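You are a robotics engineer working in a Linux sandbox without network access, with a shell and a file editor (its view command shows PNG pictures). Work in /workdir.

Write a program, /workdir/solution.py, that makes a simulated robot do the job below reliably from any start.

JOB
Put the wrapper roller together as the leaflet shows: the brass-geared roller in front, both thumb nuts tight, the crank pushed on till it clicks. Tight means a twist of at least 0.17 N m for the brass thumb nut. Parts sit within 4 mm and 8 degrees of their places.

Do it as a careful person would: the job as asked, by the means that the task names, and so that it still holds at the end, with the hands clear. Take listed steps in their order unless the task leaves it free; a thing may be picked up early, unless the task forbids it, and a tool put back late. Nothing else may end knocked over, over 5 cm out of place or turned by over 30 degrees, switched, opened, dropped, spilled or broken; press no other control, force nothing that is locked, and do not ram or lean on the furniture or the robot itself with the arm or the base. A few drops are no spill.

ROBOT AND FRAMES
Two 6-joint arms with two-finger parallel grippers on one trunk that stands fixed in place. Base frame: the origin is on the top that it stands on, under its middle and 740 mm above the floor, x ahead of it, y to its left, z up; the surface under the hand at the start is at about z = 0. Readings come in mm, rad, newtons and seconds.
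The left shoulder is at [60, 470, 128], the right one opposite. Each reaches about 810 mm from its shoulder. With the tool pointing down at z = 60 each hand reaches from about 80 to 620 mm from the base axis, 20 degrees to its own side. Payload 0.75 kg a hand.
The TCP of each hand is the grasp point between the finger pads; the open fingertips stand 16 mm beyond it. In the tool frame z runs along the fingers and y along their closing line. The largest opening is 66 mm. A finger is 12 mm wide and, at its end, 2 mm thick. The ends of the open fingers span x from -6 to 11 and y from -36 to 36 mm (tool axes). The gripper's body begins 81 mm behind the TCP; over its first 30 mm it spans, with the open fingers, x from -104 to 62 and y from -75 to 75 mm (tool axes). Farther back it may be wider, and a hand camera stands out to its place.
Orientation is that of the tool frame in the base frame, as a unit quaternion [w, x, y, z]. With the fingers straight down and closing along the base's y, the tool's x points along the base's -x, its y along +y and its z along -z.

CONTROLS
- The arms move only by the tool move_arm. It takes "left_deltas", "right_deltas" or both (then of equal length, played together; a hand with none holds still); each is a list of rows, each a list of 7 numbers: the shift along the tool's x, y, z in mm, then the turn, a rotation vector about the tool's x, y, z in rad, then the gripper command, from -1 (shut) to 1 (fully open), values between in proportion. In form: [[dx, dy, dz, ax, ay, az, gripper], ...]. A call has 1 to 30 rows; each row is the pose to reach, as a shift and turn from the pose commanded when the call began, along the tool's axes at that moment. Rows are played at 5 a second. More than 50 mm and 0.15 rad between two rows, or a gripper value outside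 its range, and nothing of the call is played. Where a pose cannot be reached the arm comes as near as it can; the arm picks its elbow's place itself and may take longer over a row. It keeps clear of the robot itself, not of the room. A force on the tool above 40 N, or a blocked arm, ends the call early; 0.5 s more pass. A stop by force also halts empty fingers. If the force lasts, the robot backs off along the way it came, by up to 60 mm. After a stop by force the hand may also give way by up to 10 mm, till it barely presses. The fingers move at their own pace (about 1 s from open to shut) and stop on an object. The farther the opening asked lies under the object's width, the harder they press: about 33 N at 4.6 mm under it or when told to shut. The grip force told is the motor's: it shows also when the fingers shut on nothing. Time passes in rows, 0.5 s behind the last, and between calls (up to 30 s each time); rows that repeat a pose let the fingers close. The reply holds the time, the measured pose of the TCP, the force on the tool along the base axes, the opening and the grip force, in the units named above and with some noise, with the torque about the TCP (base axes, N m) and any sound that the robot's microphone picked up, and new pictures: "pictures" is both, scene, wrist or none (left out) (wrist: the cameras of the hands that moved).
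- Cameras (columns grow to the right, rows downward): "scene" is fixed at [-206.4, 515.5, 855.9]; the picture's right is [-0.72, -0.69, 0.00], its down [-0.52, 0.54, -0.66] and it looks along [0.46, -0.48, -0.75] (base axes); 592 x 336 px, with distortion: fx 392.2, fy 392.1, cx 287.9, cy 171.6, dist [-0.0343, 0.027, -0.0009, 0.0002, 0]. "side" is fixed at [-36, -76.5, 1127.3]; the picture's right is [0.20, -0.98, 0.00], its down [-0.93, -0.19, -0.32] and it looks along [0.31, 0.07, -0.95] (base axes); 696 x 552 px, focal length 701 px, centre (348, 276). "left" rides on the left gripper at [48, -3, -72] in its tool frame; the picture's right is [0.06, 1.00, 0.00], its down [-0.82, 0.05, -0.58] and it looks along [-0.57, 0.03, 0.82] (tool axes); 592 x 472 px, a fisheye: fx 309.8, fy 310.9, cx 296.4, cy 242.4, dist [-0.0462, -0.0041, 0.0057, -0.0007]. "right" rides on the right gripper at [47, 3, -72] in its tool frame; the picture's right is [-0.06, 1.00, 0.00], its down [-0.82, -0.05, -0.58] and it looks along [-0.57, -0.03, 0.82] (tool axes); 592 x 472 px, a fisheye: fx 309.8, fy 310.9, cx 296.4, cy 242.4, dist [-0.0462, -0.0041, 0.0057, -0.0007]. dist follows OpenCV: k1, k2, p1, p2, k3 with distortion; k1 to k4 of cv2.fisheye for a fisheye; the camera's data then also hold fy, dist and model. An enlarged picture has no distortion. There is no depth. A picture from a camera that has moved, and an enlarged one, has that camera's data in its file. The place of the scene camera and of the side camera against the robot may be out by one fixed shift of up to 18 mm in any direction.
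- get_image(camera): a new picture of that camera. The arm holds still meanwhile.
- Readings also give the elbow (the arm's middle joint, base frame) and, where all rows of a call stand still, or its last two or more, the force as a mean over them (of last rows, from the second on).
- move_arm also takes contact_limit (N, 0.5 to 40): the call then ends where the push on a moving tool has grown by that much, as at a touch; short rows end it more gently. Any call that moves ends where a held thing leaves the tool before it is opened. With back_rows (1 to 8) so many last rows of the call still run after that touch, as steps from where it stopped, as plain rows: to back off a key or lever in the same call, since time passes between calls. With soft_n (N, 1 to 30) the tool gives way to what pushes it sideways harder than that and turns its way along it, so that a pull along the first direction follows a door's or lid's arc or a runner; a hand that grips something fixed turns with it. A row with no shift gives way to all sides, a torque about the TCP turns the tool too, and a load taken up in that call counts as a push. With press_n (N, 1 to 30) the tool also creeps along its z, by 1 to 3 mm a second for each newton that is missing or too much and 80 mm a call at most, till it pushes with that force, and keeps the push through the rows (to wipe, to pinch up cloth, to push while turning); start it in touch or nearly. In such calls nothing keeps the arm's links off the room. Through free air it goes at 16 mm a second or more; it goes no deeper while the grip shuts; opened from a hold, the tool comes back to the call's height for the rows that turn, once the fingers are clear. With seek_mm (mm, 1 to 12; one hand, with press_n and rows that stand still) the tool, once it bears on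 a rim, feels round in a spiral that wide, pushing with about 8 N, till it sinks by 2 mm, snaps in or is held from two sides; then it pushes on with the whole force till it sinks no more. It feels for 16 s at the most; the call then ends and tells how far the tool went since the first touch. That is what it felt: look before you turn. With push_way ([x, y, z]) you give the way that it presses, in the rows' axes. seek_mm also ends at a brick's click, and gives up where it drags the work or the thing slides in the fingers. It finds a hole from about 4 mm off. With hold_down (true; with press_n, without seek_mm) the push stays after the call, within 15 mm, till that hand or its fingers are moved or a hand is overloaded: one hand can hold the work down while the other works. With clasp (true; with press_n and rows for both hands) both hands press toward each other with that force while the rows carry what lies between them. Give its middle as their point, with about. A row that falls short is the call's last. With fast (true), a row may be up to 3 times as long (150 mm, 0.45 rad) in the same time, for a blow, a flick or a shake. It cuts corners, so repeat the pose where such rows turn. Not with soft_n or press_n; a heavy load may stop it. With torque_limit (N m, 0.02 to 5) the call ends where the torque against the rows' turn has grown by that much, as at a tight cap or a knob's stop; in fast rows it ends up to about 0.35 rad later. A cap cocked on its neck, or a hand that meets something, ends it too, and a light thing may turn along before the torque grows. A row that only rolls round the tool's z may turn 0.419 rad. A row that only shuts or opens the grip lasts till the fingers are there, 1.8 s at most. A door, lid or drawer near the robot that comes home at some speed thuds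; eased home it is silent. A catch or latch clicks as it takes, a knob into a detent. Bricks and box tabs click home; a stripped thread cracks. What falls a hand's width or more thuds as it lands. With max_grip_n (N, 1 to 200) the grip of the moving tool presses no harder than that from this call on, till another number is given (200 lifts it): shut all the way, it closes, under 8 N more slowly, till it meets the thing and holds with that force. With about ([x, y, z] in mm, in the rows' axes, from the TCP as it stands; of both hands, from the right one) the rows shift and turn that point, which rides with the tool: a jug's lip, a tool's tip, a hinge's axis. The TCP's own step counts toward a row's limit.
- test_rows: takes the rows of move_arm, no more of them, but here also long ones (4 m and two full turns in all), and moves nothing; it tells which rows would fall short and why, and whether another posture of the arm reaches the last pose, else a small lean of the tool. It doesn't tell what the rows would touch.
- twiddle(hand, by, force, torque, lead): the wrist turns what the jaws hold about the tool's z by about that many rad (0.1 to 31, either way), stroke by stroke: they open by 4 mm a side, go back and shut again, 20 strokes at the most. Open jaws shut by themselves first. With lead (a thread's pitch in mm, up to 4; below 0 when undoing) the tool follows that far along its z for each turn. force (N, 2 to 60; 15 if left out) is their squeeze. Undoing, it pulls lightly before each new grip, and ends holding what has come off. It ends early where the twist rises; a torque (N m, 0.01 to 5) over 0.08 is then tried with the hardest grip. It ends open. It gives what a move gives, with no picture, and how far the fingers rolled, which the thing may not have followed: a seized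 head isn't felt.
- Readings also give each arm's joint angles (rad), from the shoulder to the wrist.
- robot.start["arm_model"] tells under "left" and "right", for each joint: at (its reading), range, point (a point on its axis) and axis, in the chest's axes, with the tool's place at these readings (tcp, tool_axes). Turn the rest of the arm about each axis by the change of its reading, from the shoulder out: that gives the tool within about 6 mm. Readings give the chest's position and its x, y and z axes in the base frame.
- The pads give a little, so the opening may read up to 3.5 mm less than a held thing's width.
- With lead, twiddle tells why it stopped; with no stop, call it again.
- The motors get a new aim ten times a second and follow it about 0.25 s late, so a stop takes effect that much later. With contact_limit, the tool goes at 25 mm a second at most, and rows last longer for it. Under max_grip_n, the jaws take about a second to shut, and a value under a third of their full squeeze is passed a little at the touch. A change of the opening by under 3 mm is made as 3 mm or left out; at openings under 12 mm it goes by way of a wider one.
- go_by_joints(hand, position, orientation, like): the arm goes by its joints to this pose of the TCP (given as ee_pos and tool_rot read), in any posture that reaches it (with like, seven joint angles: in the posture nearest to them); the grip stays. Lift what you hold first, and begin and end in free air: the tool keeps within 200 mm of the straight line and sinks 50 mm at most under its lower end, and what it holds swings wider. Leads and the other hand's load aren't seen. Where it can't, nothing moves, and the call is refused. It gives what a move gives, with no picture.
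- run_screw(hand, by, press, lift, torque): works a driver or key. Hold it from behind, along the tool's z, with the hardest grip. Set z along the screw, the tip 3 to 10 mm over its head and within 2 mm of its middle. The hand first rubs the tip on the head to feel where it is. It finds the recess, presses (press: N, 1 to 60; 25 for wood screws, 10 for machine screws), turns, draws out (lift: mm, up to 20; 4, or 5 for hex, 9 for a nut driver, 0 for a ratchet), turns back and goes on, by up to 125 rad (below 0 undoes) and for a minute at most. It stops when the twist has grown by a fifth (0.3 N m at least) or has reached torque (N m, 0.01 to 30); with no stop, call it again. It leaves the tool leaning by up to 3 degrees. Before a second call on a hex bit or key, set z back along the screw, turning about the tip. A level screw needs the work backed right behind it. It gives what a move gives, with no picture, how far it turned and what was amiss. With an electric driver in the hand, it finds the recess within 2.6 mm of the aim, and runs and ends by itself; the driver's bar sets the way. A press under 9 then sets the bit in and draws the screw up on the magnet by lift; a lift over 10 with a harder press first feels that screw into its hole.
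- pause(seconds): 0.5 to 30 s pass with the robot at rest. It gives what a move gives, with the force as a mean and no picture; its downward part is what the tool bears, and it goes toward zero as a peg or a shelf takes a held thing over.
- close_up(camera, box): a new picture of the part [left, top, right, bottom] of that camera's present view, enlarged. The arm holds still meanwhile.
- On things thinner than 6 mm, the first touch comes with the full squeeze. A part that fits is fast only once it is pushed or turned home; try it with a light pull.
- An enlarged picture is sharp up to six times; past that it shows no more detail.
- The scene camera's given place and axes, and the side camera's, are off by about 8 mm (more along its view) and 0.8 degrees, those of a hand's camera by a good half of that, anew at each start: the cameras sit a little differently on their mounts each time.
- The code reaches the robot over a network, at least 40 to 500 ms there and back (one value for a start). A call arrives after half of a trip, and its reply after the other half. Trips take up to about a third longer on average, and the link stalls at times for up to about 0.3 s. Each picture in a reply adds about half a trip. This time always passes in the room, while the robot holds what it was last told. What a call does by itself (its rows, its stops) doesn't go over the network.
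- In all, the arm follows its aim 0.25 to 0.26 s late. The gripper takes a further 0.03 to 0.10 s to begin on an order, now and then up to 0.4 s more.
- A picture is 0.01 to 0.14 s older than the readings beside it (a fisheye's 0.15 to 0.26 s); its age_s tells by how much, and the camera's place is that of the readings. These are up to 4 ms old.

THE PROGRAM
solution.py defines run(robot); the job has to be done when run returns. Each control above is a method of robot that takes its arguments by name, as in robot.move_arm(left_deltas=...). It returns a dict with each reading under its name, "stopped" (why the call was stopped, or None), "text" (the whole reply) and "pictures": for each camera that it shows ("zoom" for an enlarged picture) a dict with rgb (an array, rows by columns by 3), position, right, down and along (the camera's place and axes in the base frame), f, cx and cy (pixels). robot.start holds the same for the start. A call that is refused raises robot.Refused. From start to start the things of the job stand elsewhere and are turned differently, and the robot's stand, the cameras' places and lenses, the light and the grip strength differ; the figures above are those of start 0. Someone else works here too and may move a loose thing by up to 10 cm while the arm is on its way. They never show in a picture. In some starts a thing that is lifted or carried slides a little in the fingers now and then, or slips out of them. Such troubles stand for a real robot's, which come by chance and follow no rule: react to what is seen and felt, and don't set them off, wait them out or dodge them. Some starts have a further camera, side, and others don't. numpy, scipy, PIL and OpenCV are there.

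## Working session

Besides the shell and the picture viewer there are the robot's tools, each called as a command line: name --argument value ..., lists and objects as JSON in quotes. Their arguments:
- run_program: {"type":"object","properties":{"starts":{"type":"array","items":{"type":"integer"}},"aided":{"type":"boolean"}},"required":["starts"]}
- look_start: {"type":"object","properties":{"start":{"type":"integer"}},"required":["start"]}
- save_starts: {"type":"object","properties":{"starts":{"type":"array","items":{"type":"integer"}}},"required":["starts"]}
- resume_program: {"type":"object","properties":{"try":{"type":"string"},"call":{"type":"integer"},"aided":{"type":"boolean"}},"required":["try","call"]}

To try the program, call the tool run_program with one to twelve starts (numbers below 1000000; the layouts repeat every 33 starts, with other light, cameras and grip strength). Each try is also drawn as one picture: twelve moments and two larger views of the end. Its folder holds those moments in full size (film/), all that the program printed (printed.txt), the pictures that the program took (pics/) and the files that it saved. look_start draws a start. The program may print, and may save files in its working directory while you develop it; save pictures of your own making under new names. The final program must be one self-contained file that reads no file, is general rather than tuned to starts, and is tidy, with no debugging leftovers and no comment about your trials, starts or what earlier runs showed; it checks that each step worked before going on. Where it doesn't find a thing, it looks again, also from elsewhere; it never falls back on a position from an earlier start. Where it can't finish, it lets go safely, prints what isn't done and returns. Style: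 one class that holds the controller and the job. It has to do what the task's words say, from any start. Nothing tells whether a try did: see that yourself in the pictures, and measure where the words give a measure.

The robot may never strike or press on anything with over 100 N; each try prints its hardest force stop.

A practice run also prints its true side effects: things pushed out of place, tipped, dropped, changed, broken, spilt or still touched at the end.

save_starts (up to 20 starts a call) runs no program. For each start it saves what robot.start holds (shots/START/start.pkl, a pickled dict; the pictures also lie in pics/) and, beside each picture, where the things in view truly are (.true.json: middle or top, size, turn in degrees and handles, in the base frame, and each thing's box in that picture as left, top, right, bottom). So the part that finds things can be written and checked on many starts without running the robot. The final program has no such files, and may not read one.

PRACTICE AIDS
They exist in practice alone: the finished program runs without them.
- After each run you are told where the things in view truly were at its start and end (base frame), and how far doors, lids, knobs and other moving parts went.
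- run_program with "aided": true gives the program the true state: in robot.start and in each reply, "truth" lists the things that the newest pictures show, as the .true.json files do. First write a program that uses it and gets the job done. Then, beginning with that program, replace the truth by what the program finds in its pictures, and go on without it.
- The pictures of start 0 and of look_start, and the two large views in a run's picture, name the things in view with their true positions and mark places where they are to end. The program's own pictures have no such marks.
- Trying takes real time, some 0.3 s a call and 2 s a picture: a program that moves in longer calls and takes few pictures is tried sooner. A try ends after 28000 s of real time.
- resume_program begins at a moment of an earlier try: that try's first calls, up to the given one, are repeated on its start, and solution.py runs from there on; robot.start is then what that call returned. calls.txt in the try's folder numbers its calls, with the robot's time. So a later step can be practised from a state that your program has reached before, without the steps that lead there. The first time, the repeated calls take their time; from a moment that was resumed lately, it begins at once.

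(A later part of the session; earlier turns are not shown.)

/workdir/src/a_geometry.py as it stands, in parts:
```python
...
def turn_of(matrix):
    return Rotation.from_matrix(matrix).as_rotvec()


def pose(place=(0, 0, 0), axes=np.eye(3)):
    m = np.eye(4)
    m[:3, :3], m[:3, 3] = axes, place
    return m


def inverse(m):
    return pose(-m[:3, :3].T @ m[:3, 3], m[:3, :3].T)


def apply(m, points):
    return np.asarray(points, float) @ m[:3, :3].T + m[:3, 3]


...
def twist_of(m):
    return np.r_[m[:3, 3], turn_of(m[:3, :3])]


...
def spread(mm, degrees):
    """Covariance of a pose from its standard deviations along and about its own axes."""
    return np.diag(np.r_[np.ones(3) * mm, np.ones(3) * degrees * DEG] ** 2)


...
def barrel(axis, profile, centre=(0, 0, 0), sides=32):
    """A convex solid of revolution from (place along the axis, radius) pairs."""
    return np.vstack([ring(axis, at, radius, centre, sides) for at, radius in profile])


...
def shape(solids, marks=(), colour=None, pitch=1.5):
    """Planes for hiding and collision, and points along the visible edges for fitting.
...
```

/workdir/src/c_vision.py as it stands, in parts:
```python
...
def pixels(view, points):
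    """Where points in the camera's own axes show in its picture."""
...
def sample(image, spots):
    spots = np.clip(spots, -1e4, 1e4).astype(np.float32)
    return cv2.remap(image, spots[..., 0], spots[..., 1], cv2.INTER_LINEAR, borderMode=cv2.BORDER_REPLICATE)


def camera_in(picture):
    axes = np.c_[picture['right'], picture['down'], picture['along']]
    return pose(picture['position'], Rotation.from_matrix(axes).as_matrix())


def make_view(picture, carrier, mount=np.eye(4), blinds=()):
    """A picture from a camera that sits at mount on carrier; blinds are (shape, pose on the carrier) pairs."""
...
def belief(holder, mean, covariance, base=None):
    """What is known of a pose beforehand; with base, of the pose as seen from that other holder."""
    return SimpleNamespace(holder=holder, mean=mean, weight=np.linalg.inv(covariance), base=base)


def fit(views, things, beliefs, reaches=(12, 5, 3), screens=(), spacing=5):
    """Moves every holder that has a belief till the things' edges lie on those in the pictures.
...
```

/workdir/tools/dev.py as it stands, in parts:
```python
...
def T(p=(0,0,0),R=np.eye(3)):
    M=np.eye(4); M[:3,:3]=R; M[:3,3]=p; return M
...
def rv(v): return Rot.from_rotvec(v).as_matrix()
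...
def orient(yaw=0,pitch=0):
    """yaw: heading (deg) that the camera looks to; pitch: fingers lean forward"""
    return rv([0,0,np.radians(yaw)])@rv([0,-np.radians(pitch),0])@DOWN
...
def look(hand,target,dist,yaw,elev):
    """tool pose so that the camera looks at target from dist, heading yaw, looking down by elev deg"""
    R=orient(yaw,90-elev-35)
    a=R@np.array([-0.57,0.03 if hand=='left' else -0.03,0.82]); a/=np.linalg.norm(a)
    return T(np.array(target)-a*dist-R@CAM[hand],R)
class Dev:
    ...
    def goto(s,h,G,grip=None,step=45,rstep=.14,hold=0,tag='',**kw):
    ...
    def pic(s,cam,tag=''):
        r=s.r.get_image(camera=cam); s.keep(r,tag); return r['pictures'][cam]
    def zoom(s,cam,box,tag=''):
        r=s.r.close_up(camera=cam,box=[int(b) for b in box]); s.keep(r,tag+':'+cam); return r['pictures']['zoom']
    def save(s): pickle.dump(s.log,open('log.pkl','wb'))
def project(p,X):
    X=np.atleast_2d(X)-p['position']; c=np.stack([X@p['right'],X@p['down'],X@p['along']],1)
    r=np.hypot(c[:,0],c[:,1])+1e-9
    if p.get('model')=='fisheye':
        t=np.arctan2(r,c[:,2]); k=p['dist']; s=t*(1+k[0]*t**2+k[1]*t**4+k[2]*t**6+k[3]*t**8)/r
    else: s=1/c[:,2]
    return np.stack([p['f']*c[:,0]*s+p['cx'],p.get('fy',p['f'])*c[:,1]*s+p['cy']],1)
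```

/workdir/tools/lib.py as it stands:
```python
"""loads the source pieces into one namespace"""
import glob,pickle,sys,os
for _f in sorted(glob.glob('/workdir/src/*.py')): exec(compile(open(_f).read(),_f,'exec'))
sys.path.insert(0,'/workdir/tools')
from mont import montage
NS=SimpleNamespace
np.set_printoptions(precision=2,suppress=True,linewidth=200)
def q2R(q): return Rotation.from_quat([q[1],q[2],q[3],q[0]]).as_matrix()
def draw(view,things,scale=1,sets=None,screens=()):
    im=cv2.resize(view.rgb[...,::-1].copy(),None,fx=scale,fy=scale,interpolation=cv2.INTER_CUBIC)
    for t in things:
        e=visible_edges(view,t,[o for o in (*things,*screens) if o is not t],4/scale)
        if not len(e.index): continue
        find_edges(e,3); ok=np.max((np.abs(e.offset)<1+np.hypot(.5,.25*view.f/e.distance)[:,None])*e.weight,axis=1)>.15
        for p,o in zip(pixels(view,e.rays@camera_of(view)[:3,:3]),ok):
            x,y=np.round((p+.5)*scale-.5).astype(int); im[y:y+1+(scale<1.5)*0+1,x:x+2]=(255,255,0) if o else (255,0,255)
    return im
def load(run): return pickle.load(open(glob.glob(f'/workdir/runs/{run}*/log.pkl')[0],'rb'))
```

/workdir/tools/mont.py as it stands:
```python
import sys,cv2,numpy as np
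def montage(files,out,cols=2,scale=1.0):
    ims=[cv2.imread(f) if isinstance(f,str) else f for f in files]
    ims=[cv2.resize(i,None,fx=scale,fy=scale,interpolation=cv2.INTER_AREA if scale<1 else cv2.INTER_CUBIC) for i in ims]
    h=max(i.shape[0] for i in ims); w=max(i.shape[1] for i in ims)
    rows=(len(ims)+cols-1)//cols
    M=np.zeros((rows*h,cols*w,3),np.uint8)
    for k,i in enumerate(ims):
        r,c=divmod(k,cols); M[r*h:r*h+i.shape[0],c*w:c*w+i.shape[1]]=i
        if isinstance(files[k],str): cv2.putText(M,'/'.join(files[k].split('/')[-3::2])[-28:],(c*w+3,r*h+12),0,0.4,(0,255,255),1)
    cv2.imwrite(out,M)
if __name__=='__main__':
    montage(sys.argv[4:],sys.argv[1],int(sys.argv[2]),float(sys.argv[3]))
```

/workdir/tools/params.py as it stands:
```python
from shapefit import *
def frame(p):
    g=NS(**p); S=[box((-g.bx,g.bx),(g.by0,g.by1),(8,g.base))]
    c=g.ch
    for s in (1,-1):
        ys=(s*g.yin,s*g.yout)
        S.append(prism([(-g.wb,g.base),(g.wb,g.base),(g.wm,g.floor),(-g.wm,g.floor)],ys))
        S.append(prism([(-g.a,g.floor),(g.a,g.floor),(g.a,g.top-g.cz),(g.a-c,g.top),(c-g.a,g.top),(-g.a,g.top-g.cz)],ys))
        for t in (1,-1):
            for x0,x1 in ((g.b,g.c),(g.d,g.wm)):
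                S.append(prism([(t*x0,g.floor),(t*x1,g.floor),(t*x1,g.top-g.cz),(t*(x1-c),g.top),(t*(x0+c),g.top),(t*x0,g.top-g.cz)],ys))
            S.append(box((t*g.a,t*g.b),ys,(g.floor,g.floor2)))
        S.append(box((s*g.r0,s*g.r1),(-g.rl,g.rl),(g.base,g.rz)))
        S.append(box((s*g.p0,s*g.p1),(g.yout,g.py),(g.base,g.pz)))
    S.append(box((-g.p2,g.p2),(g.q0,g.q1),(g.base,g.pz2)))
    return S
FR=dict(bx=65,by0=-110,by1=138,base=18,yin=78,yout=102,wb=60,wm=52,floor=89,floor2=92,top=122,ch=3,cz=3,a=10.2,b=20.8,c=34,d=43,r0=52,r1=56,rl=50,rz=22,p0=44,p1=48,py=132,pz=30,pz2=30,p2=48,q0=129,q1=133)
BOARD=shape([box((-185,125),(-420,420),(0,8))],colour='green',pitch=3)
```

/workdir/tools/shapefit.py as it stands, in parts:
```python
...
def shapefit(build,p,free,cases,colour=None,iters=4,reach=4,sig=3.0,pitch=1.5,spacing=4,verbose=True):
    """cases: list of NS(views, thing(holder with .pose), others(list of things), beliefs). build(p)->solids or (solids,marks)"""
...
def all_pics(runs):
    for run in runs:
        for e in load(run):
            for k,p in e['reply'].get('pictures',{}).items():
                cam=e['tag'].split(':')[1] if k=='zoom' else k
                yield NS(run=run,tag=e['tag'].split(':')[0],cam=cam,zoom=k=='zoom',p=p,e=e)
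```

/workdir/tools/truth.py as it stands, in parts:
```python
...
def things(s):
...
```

View /workdir/v/a.png

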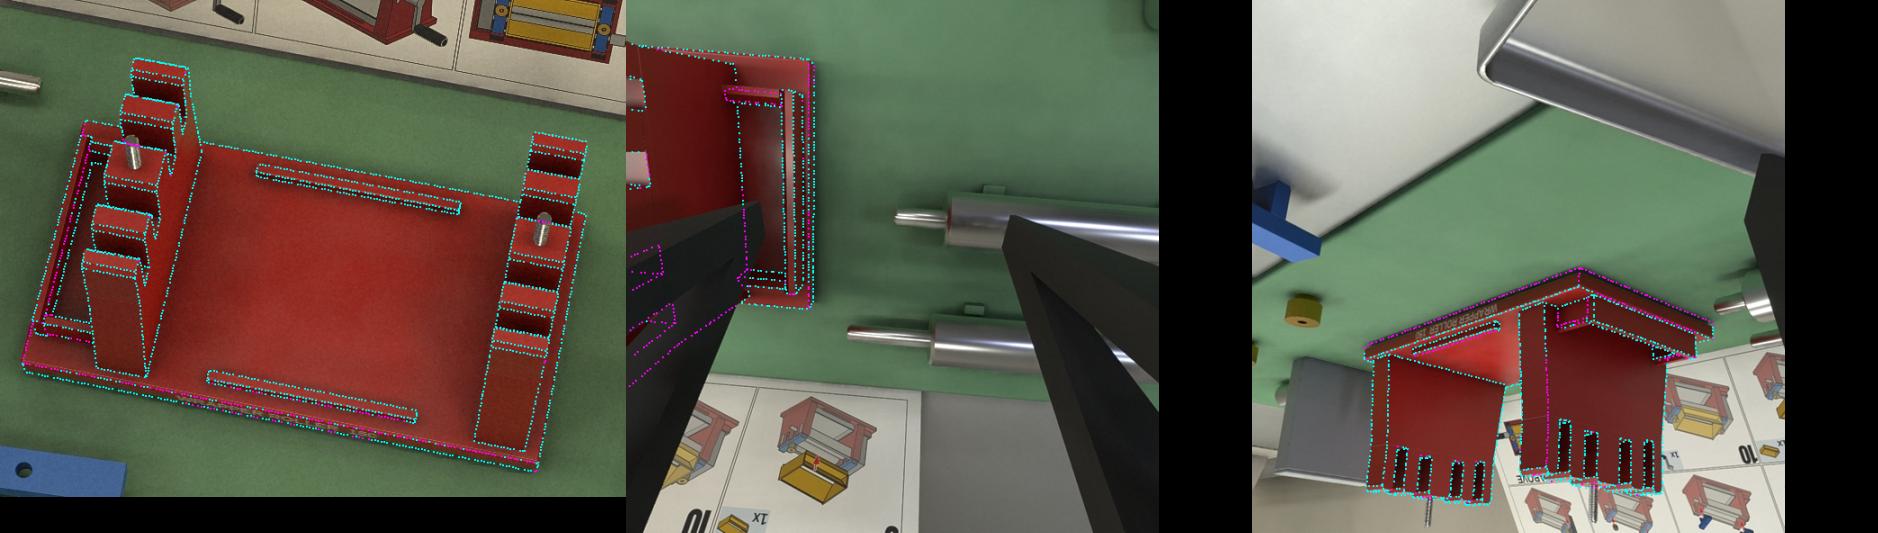

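```bash
cd /workdir; python3 - <<'E'
import re
s=open('tools/params.py').read()
s=s.replace("S=[box((-g.bx,g.bx),(g.by0,g.by1),(8,g.base))]","S=[bevelled((-g.bx,g.bx),(g.by0,g.by1),(8,g.base),g.bev)]")
s=s.replace("def frame(p):","""def bevelled(xs,ys,zs,c):
    e=np.array([c,-c]); xs,ys,zs=map(np.array,(xs,ys,zs))
    return np.vstack([box(xs,ys+e,zs+e),box(xs+e,ys,zs+e),box(xs+e,ys+e,zs)])
def frame(p):""")
s=re.sub(r"FR=dict\(.*\)","FR=dict(bev=1,bx=65,by0=-110,by1=138,base=18,yin=78,yout=102,wb=60,wm=52,floor=88,floor2=91,top=121,ch=1.7,cz=3.2,a=10.2,b=21,c=33.5,d=42.6,r0=52,r1=56.4,rl=50,rz=23,p0=43.2,p1=47.8,py=132,pz=31,pz2=34,p2=49,q0=129,q1=134)",s)
s+='''
def start_pics(cams=('side',),rng=range(42)):
    from truth import things
    for s in rng:
        d=pickle.load(open(f'/workdir/shots/{s}/start.pkl','rb')); th=things(s)
        o=np.array([t for t in th if t['name']=='red roller frame'][0]['centre'])-[0,14,77]
        for c in cams: yield NS(s=s,cam=c,p=d['pictures'][c],o=o,th=th,d=d)
'''
open('tools/params.py','w').write(s)
E
cat > /tmp/t.py <<'E'
import sys; sys.path.insert(0,'/workdir/tools')
from params import *
cases=[]; form=shape(frame(FR),colour='red')
for q in all_pics(['006','007']):
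    if not q.zoom: continue
    F=NS(form=form,pose=pose((415,0,0))); B=NS(form=BOARD,pose=pose((415,0,0)))
    c=NS(pose=camera_in(q.p)); v=make_view(q.p,c); T0=c.pose.copy(); bl=[belief(c,T0,spread(10,4))]
    fit([v],[F,B],bl,reaches=(60,30,12,5,3))
    if F.support>.55 and F.count>100: cases.append(NS(views=[v],thing=F,others=[B],beliefs=bl,q=q))
import json
for n in (6,):
    p=json.load(open(f'/workdir/runs/005_start0/pics/00{n}_zoom.json')); p['rgb']=cv2.imread(f'/workdir/runs/005_start0/pics/00{n}_zoom.png')[...,::-1]
    F=NS(form=form,pose=pose((415,0,0))); c=NS(pose=camera_in(p)); v=make_view(p,c); bl=[belief(c,c.pose.copy(),spread(10,1))]
    fit([v],[F],bl,reaches=(90,60,30,12,5,3)); cases.append(NS(views=[v],thing=F,others=[],beliefs=bl))
free=[k for k in FR if k not in('bx','by0','by1','py')]
p=shapefit(frame,FR,free,cases,'red',iters=8,reach=3)
n0=len(cases)
for q in start_pics(('side','scene')):
    F=NS(form=form,pose=pose(q.o)); B=NS(form=BOARD,pose=pose(q.o))
    c=NS(pose=camera_in(q.p)); v=make_view(q.p,c); T0=c.pose.copy(); bl=[belief(c,T0,spread(10,1))]
    fit([v],[F,B],bl,reaches=(30,12,5,3),spacing=2)
    if F.support>.7: cases.append(NS(views=[v],thing=F,others=[B],beliefs=bl,q=q))
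print(n0,len(cases))
p=shapefit(frame,FR,free+['bx','by0','by1'],cases,'red',iters=8,reach=3,spacing=3)
E
python3 /tmp/t.py
```

```text
support 0.83 bev=0.05(0.04) base=16.67(0.09) yin=78.35(0.05) yout=102.21(0.06) wb=60.23(0.07) wm=52.28(0.04) floor=87.04(0.12) floor2=90.14(0.11) top=120.22(0.09) ch=1.81(0.04) cz=3.27(0.07) a=10.25(0.03) b=21.16(0.03) c=33.69(0.04) d=42.81(0.04) r0=52.18(0.06) r1=56.63(0.05) rl=49.66(0.13) rz=21.63(0.10) p0=43.33(0.08) p1=47.81(0.10) pz=29.42(0.17) pz2=32.86(0.13) p2=49.36(0.15) q0=129.09(0.09) q1=134.36(0.08)
13 54
support 0.83 bev=0.24(0.03) base=17.26(0.04) yin=78.51(0.03) yout=102.43(0.04) wb=60.27(0.06) wm=52.39(0.03) floor=88.14(0.09) floor2=91.12(0.08) top=121.24(0.06) ch=1.42(0.03) cz=2.87(0.06) a=10.24(0.03) b=21.28(0.03) c=33.68(0.03) d=42.94(0.03) r0=53.34(0.05) r1=55.15(0.05) rl=50.23(0.14) rz=21.18(0.07) p0=43.34(0.07) p1=47.90(0.08) pz=30.61(0.13) pz2=33.63(0.09) p2=49.29(0.12) q0=129.55(0.07) q1=135.04(0.06) bx=65.28(0.03) by0=-110.30(0.06) by1=138.52(0.05)
```

```bash
cd /workdir; cat > solution.py <<'E'
import sys; sys.path.insert(0,'/workdir/tools')
from dev import *
def run(robot):
    d=Dev(robot); side=robot.start['pictures']['side']
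    def zs(X,w,tag,cam='side'):
        u=project(robot.start['pictures'][cam],X)[0]; d.zoom(cam,[u[0]-w,u[1]-w*.79,u[0]+w,u[1]+w*.79],tag)
    def view(h,target,dist,yaw,elev,tag,z=(2,),up=230):
        G=look(h,target,dist,yaw,elev)
        U=d.cmd[h].copy(); U[2,3]=max(U[2,3],up); d.goto(h,U)
        U=G.copy(); U[2,3]=max(U[2,3],up); d.goto(h,U)
        r=d.goto(h,G,hold=2)
        print(tag,G[:3,3].round(),r[h+'_ee_pos'],r[h+'_joint angles'])
        d.pic(h,tag)
        for k in z:
            w=296/k
            d.zoom(h,[296-w,236-w,296+w,236+w],tag)
    try:
        d.goto('left',T((300,420,300),orient(0)))
        a=-side['along']
        for grip in (1,-1):
            for roll in (0,90):
                z=np.array([.45,.89,0]); z-=a*(z@a); z/=np.linalg.norm(z); R=np.c_[a,np.cross(z,a),z]@rv([0,0,np.radians(roll)])
                G=T((300,-30,330),R); r=d.goto('right',G,grip=grip,hold=5); print(r['right_ee_pos'],r['right_joint angles'],r['right_finger_gap'])
                zs((G@[0,0,-90,1])[:3],150,f'grip{grip}_{roll}')
                zs((G@[0,0,-30,1])[:3],62,f'finger{grip}_{roll}')
                d.pic('right','fing')
        d.goto('right',T((300,-200,300),orient(0)),grip=1)
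        view('right',(235,-337,30),260,30,75,'hopper',(2,))
        view('right',(235,-337,30),280,70,55,'hopper',(2.4,))
        view('right',(235,-337,30),260,-20,60,'hopper',(2.4,))
        view('right',(400,-317,19),200,0,75,'crank',(2.8,))
        view('right',(368,-280,19),230,-50,52,'crank',(4,))
        view('right',(264,-137,17),200,40,50,'nut',(6,))
        view('left',(271,327,18),280,-30,75,'pan',(2.2,))
        view('left',(271,327,18),280,-70,50,'pan',(2.4,))
        view('left',(455,290,25),330,-90,65,'rollers',(1.8,))
        d.goto('left',T((150,250,300),orient(-30))); d.goto('right',T((150,-150,300),orient(30)))
        zs((455,350,25),58,'gears'); zs((455,210,25),58,'shafts'); zs((400,-317,19),58,'crank')
    finally: d.save()
E
```

```text
(no output)
```

run_program --starts '[23]' --aided true

```text
start 23: the program ran to its end; ended at 72 s after 68 calls; force stops 0; side effects: roll guard is still touched; picture: runs/008_start23/film.png
truly, at the start (base frame, mm): steel flour pan middle [271.0, 327.0, 18.0], turned -117.0 degrees; white wiper bar middle [550.0, -363.0, 15.0], turned 85.0 degrees; drive roller middle [490.0, 281.0, 25.0], turned 0.0 degrees; blue bearing block middle [256.0, 171.0, 23.0], turned 41.0 degrees; white wiper bar middle [470.0, -290.0, 23.0], turned -90.0 degrees; idler roller middle [420.0, 292.0, 25.0], turned 0.0 degrees; blue bearing block middle [133.0, -32.0, 15.0], turned 72.0 degrees; yellow hopper middle [235.0, -337.0, 30.0], turned 2.0 degrees; grey gear guard middle [375.0, -195.0, 58.0], turned -90.0 degrees; brass thumb nut middle [283.0, -16.0, 17.0], turned 21.0 degrees; brass thumb nut middle [264.0, -137.0, 17.0], turned -35.0 degrees; crank middle [400.0, -317.0, 19.0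], turned 0.0 degrees; red roller frame middle [415.0, 14.0, 77.0], turned -90.0 degrees; green drying board middle [385.0, 0.0, 11.0], turned -90.0 degrees; wrapper roller leaflet middle [637.0, 0.0, 133.0], turned -90.0 degrees
truly, at the end (base frame, mm): steel flour pan middle [271.0, 327.0, 18.0], turned -117.0 degrees; white wiper bar middle [550.0, -363.0, 15.0], turned 85.0 degrees; drive roller middle [490.0, 281.0, 25.0], turned -2.0 degrees; blue bearing block middle [256.0, 171.0, 23.0], turned 41.0 degrees; white wiper bar middle [470.0, -290.0, 23.0], turned -90.0 degrees; idler roller middle [420.0, 291.0, 25.0], turned 0.0 degrees; blue bearing block middle [133.0, -32.0, 15.0], turned 72.0 degrees; yellow hopper middle [235.0, -337.0, 30.0], turned 2.0 degrees; grey gear guard middle [416.0, -164.0, 20.0], turned -132.0 degrees; brass thumb nut middle [283.0, -16.0, 17.0], turned 21.0 degrees; brass thumb nut middle [264.0, -137.0, 17.0], turned -35.0 degrees; crank middle [400.0, -318.0, 19.0], turned 0.0 degrees; green drying board middle [385.0, 0.0, 11.0], turned -90.0 degrees; red roller frame middle [430.0, 38.0, 77.0], turned -88.0 degrees; wrapper roller leaflet middle [637.0, 0.0, 133.0], turned -90.0 degrees
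[300.5, -33.4, 335.6] [1.021, -0.051, 0.0, 2.131, 2.974, 0.78, -0.035] 65.9
[299.6, -32.9, 333.1] [1.021, -0.049, 0.0, 2.133, 2.969, 0.773, 1.541] 65.9
[298.7, -31.8, 332.1] [1.021, -0.049, 0.0, 2.133, 2.958, 0.773, -0.023] 0.0
[299.5, -32.6, 332.8] [1.021, -0.049, 0.0, 2.135, 2.969, 0.777, 1.536] 0.0
hopper [ 192. -356.  198.] [316.1, -22.7, 350.6] [1.031, -0.03, 0.0, 2.04, 3.061, 0.689, 1.464]
hopper [ 191. -441.  188.] [339.5, -30.8, 431.3] [0.768, -0.021, 0.0, 1.702, 1.972, 0.724, 1.805]
hopper [ 153. -302.  180.] [343.4, 3.8, 292.4] [0.857, 0.166, 0.0, 1.913, 2.402, 0.796, 2.827]
crank [ 368. -314.  129.] [227.9, -17.6, 325.2] [1.197, -0.161, 0.0, 2.162, 3.053, 0.518, 2.096]
crank [ 313. -208.  131.] [237.5, 6.5, 222.5] [1.026, 0.262, 0.0, 2.171, 2.604, 1.19, 3.06]
nut [ 205. -183.  103.] [336.9, 39.1, 174.0] [0.834, 0.546, 0.0, 1.799, 2.297, 1.157, 1.709]
pan [224. 348. 205.] [225.6, 349.1, 207.9] [0.606, -0.286, 0.0, 1.977, 0.026, 1.784, 0.094]
pan [223. 443. 165.] [223.6, 442.4, 167.6] [0.063, -0.682, 0.0, 2.36, 0.087, 1.415, -1.171]
rollers [448. 394. 245.] [446.9, 395.2, 246.0] [0.272, 0.152, 0.0, 1.328, -0.164, 1.712, -1.307]
```

```bash
cd /workdir; cat > /tmp/t.py <<'E'
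import sys; sys.path.insert(0,'/workdir/tools')
from params import *
ims=[]
for q in all_pics(['008']):
    if q.zoom and q.tag in('grip1_0','grip1_90','finger1_0','finger1_90','finger-1_0'):
        st=q.e['state']; Tt=pose(st['right_ee_pos'],q2R(st['right_tool_rot'])); c=NS(pose=camera_in(q.p)); v=make_view(q.p,c)
        # rectify onto the tool plane
        big=q.tag.startswith('grip'); s=2 if big else 5; zs=np.arange(-260,40,1/s) if big else np.arange(-95,25,1/s); us=np.arange(-120,120,1/s) if big else np.arange(-75,75,1/s) if q.tag=='finger1_0' else np.arange(-45,45,1/s)
        U,Zz=np.meshgrid(us,zs); ax=1 if q.tag.endswith('_0') else 0
        P=np.zeros(U.shape+(3,)); P[...,ax]=U; P[...,2]=Zz
        im=sample(v.rgb,pixels(v,apply(inverse(c.pose)@Tt,P)))[...,::-1]; im=(255*(im/255.)**.55).astype(np.uint8).copy()
        g=20 if big else 10
        for z in range(int(np.ceil(zs[0]/g))*g,int(zs[-1]),g):
            y=int((z-zs[0])*s); im[y,::4]=(0,255,255); cv2.putText(im,str(z),(0,y),0,.35,(0,0,255),1)
        for u in range(int(np.ceil(us[0]/g))*g,int(us[-1]),g):
            x=int((u-us[0])*s); im[::4,x]=(0,255,255); cv2.putText(im,str(u),(x-8,10),0,.35,(0,0,255),1)
        cv2.putText(im,'xy'[ax],(30,30),0,.7,(0,0,255),2)
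        ims.append(im)
cv2.imwrite('/workdir/v/a.png',np.hstack([ims[0],ims[2],ims[1]])); cv2.imwrite('/workdir/v/b.png',np.hstack([ims[3],ims[4]]))
E
python3 /tmp/t.py
```

```text
(no output)
```

View /workdir/v/a.png

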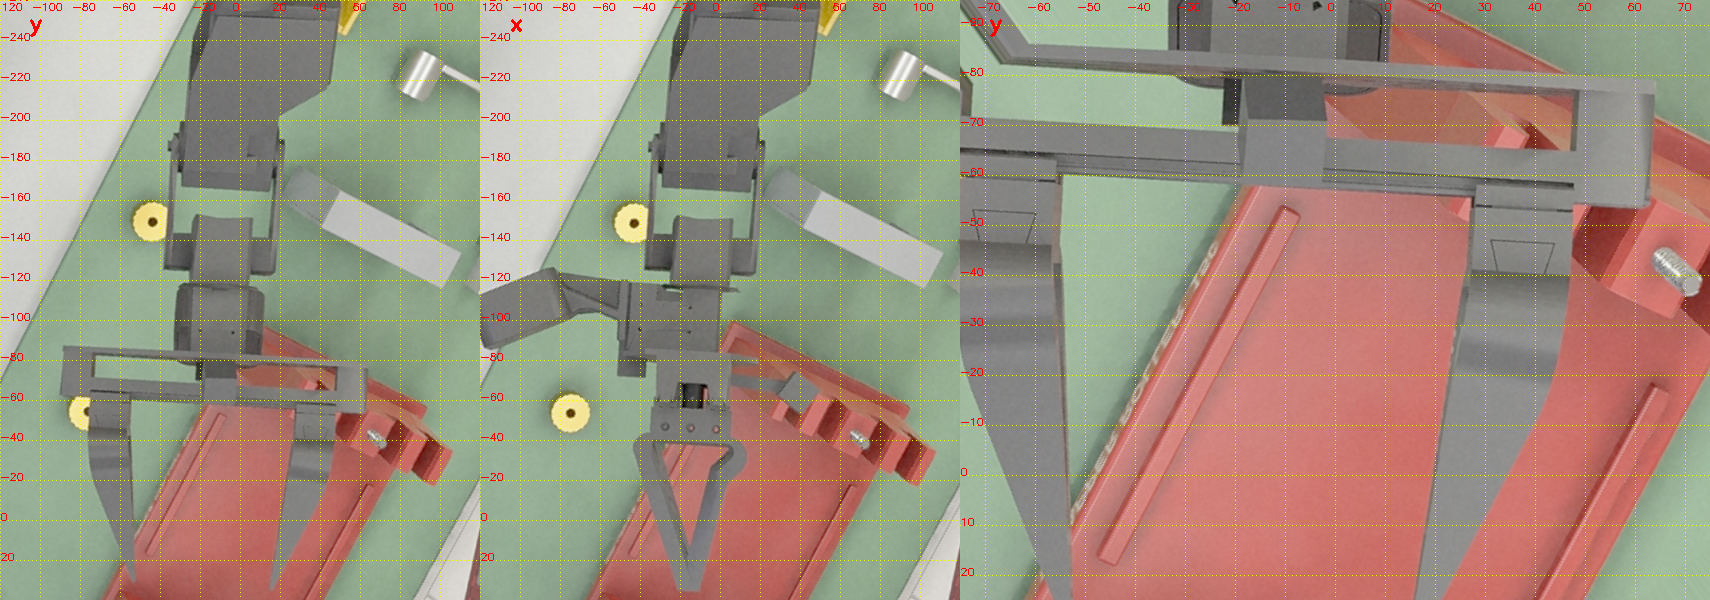

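View /workdir/v/b.png

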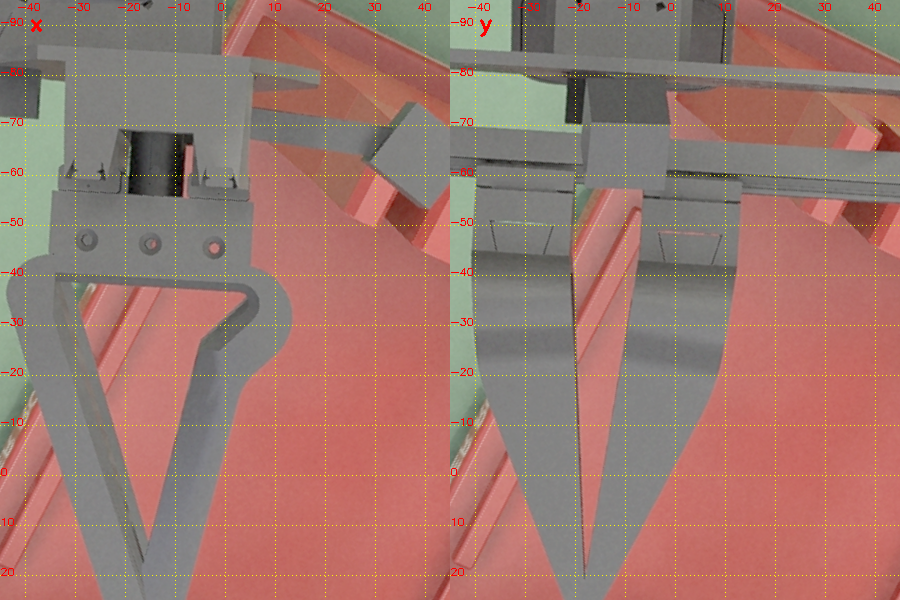

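```bash
cd /workdir
Z=(runs/008_start23/pics/*zoom.png); n=${#Z[@]}; python3 tools/mont.py v/a.png 3 0.85 ${Z[@]:n-6:6}
```

```text
(no output)
```

View /workdir/v/a.png

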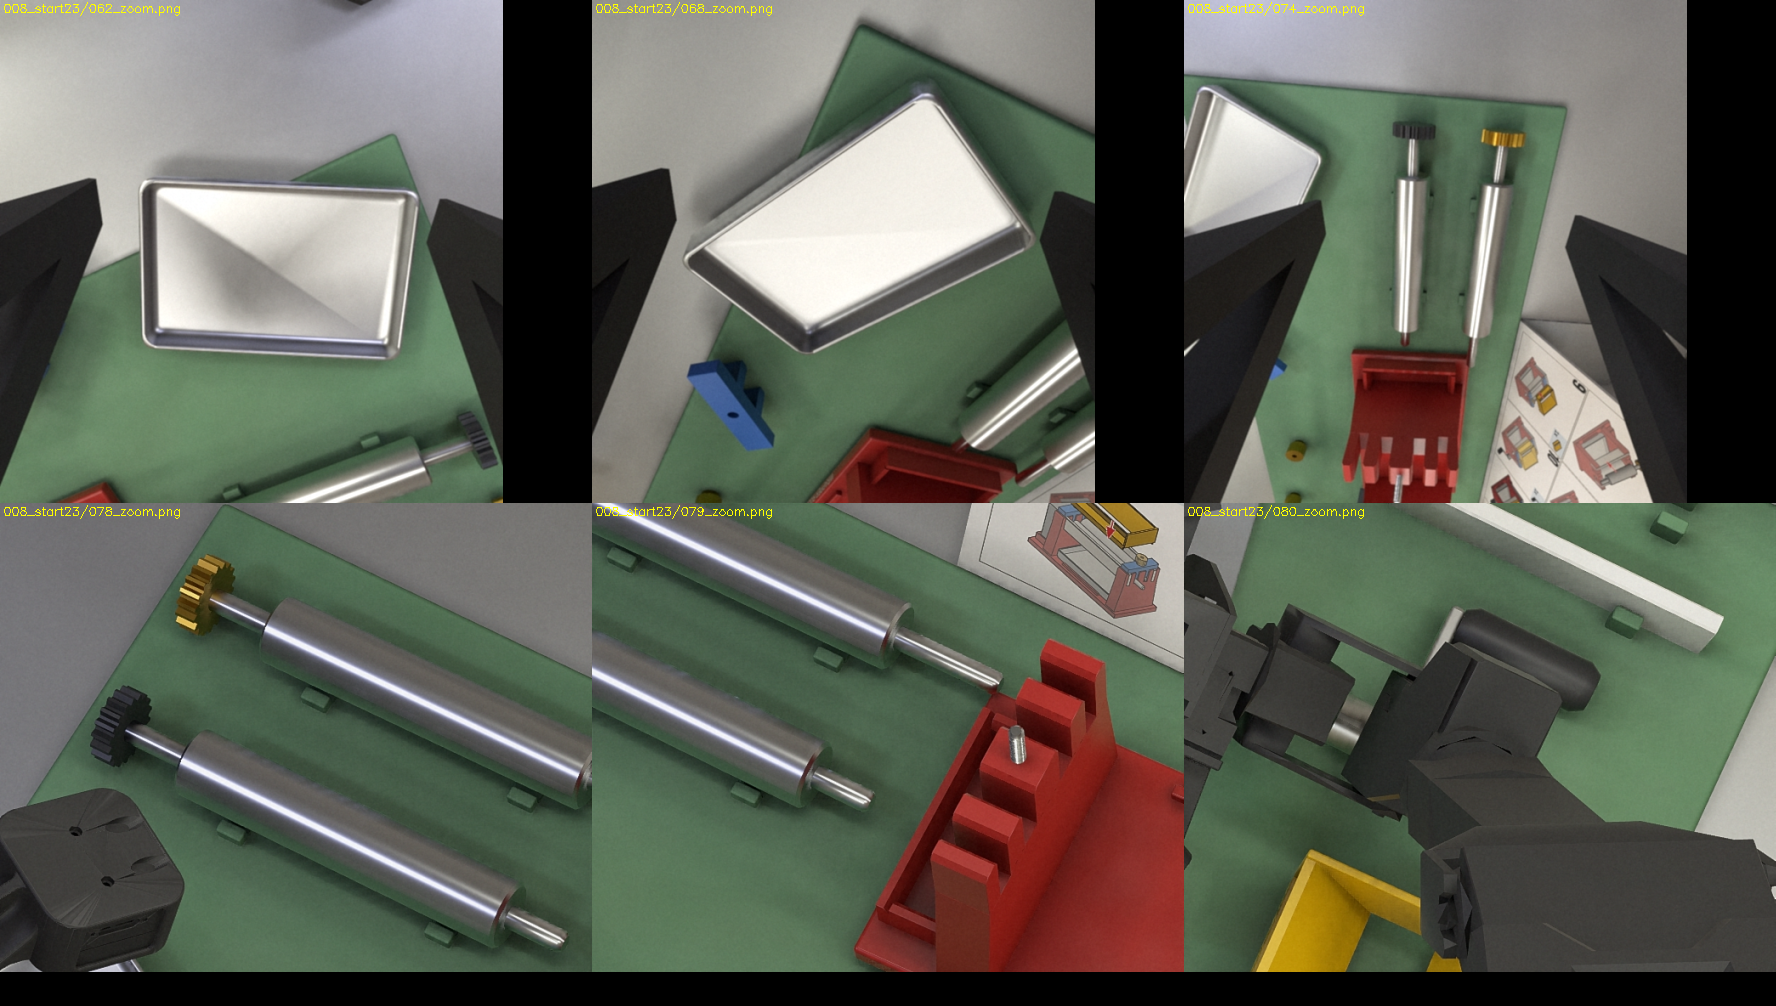

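```bash
cd /workdir; cat > /tmp/t.py <<'E'
import sys; sys.path.insert(0,'/workdir/tools')
from params import *
for q in start_pics(('left','right'),range(0,8)):
    Tt=pose(q.d[q.cam+'_ee_pos'],q2R(q.d[q.cam+'_tool_rot'])); M=inverse(Tt)@camera_in(q.p)
    print(q.cam,M[:3,3],turn_of(M[:3,:3])/DEG,end=' | ' if q.cam=='left' else '\n')
ims=[]
for q in all_pics(['008']):
    if q.tag=='fing': ims.append((255*(q.p['rgb'][...,::-1]/255.)**.5).astype(np.uint8))
cv2.imwrite('/workdir/v/a.png',cv2.resize(np.hstack([ims[0],ims[2]]),None,fx=1.4,fy=1.4))
E
python3 /tmp/t.py
```

```text
left [ 46.39  -2.36 -71.7 ] [-28.21 -26.46  83.64] | right [ 47.76   3.52 -71.05] [-26.86 -28.55  90.32]
left [ 47.34  -3.67 -71.59] [-28.15 -26.35  83.66] | right [ 47.34   2.68 -71.49] [-26.86 -28.38  90.16]
left [ 48.31  -2.91 -71.59] [-28.04 -26.6   83.66] | right [ 47.33   2.55 -71.17] [-26.83 -28.62  90.25]
left [ 47.29  -3.68 -71.5 ] [-28.08 -26.43  83.69] | right [ 47.28   3.04 -71.3 ] [-26.75 -28.52  90.3 ]
left [ 46.71  -2.43 -71.89] [-28.08 -26.46  83.66] | right [ 47.86   2.62 -71.34] [-26.91 -28.45  90.24]
left [ 46.89  -3.22 -71.81] [-28.08 -26.49  83.53] | right [ 47.3    3.41 -71.25] [-26.8  -28.58  90.17]
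left [ 46.71  -3.59 -71.69] [-28.21 -26.49  83.65] | right [ 48.     3.24 -70.46] [-26.99 -28.59  90.27]
left [ 48.39  -3.32 -71.77] [-28.15 -26.51  83.59] | right [ 47.28   2.34 -71.09] [-26.88 -28.47  90.14]
```

View /workdir/v/a.png

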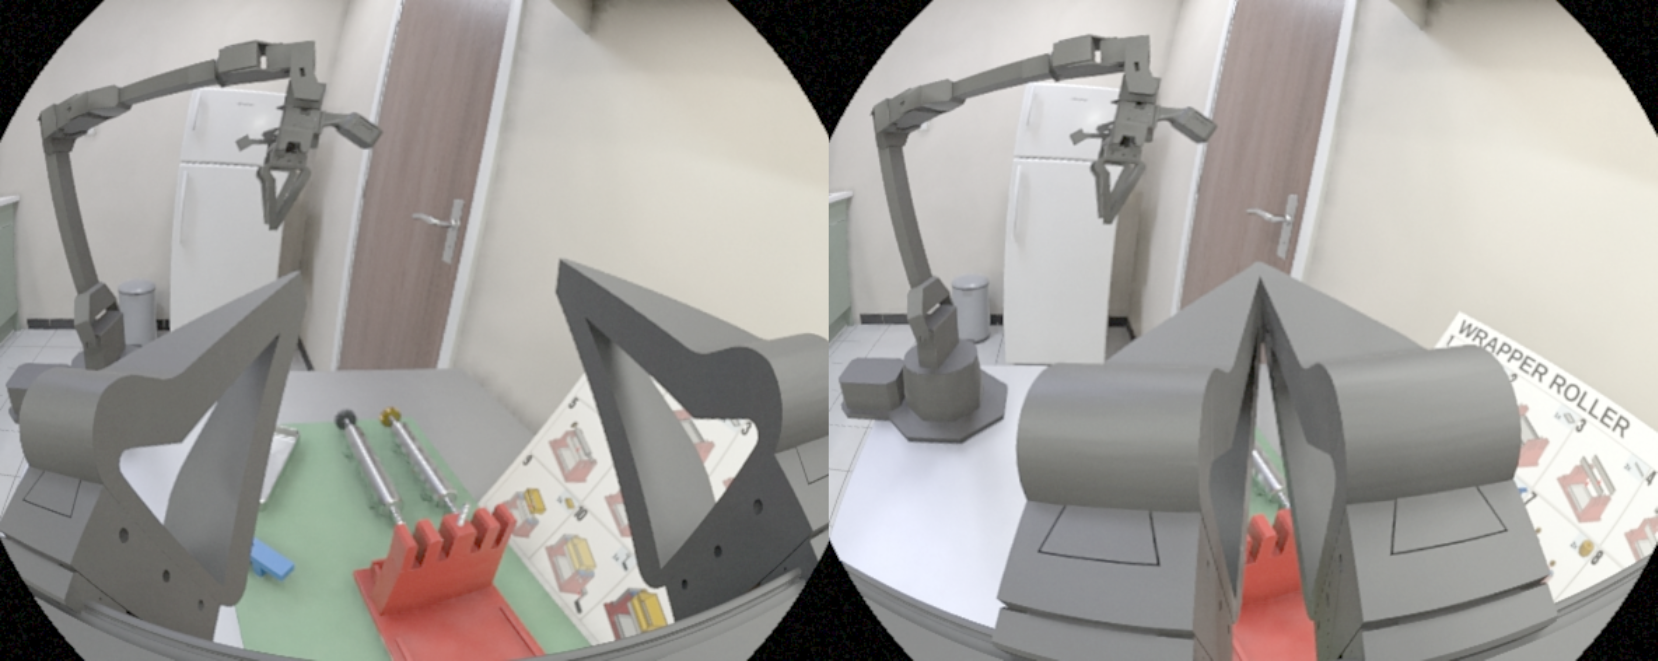

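```bash
cd /workdir; cat >> tools/params.py <<'E'
def finger(p):
    g=NS(**p)
    return [np.vstack([box((g.xt0,g.xt1),(g.yi0,g.yi0+g.th),(16,)),box((g.xb0,g.xb1),(g.yi1,g.yo1),(-36,))])]
FI=dict(xt0=-4,xt1=7,yi0=0,th=2,xb0=-19,xb1=20,yi1=5,yo1=26)
def finger_rest():
    return [barrel(1,[(4.5,13),(27,13)],(16,0,-47),12),np.vstack([box((-20,20),(4.5,27),(-35.9,)),box((-28,20),(6,28),(-60,)),box((-20,20),(7,28),(-76,))])]
def mirror(S): return [s*[1,-1,1] for s in S]
E
cat > /tmp/t.py <<'E'
import sys; sys.path.insert(0,'/workdir/tools')
from params import *
cases=[]
rest=shape(finger_rest()); restm=shape(mirror(finger_rest()))
FLIP=np.diag([1.,-1,1,1])
def mk(p,st,cam,c=None):
    Tt=pose(st[cam+'_ee_pos'],q2R(st[cam+'_tool_rot'])); M=inverse(Tt)@camera_in(p); g=st[cam+'_finger_gap']/2
    return M,g
def both(gap): 
    def b(p):
        S=[s+[0,gap,0] for s in finger(p)]; return S+mirror(S)
    return b
# one shape holding both fingers; closed views use a mirrored thing instead
form=shape(finger(FI),colour='dark',pitch=.7)
data=[]
for q in start_pics(('left','right')): data.append([(q.p,q.d,q.cam)])
for run in ('006','007','008'):
  for h in ('left','right'):
    L=[(q.p,q.e['state'],h) for q in all_pics([run]) if q.cam==h and (q.zoom or q.tag=='fing')]; data.append(L)
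for L in data:
    for grp in ([L] if len(L)==1 else [L]):
        c=None; views=[]
        for p,st,cam in grp:
            M,g=mk(p,st,cam)
            if c is None: c=NS(pose=M.copy()); M0=M
            views.append((make_view(p,c),g))
        cases.append((c,M0,views))
# treat each finger position as its own thing; mirrored finger via improper pose
def things(g): return [NS(form=form,pose=pose((0,g,0))),NS(form=form,pose=pose((0,-g,0))@FLIP)]
def screens(g): return [NS(form=rest,pose=pose((0,g,0))),NS(form=restm,pose=pose((0,-g,0)))]
C=[]
for c,M0,views in cases:
    for gsel in (33,0):
        vs=[v for v,g in views if abs(g-gsel)<1]
        if not vs: continue
        if gsel==0:
            continue
        for v in vs: v.blinds=()
        bl=[belief(c,M0,spread(2.5,.4))]; th=things(gsel)
        fit(vs,th,bl,reaches=(30,12,5,3),screens=screens(gsel))
        C.append(NS(views=vs,thing=th,others=screens(gsel),beliefs=bl,M0=M0,c=c))
        for s in C[-1].others: s.form.rank[:]=1e6
p=dict(FI)
for r in (10,5,3):
    p=shapefit(finger,p,['xt0','xt1','yi0','th','xb0','xb1','yi1','yo1'],C,'dark',iters=3,reach=r,pitch=.7)
D=np.array([twist_of(inverse(c.M0)@c.c.pose) for c in C]); D[:,3:]/=DEG
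Dt=np.array([c.c.pose[:3,3]-c.M0[:3,3] for c in C])
print(D.mean(0),D.std(0),Dt[0::2].mean(0),Dt[1::2].mean(0),Dt.std(0))
c,M0,views=cases[-1]
montage([draw(C[0].views[0],C[0].thing+C[0].others),draw(C[-3].views[2],C[-3].thing),draw([v for v,g in views if g<1][0],things(0)+screens(0))],'/workdir/v/a.png',3,1)
E
python3 /tmp/t.py
```

```text
support 0.93 xt0=0.02(0.29) xt1=10.31(0.28) yi0=-1.07(0.07) th=-0.26(0.08) xb0=-19.71(0.47) xb1=19.38(0.31) yi1=4.64(0.22) yo1=25.68(0.35)
support 0.92 xt0=-1.08(0.29) xt1=9.20(0.28) yi0=-0.20(0.13) th=-0.17(0.10) xb0=-16.32(0.46) xb1=19.73(0.31) yi1=3.03(0.22) yo1=22.30(0.34)
support 0.92 xt0=-1.08(0.29) xt1=9.02(0.28) yi0=0.48(0.13) th=-0.84(0.09) xb0=-16.40(0.46) xb1=19.81(0.31) yi1=3.08(0.22) yo1=22.17(0.34)
[ 0.22 -0.33  0.57  0.06 -0.01  0.08] [2.22 2.46 5.81 0.21 0.21 0.24] [-0.08  0.26  0.83] [-0.03  0.19  0.49] [4.15 2.21 4.75]
```

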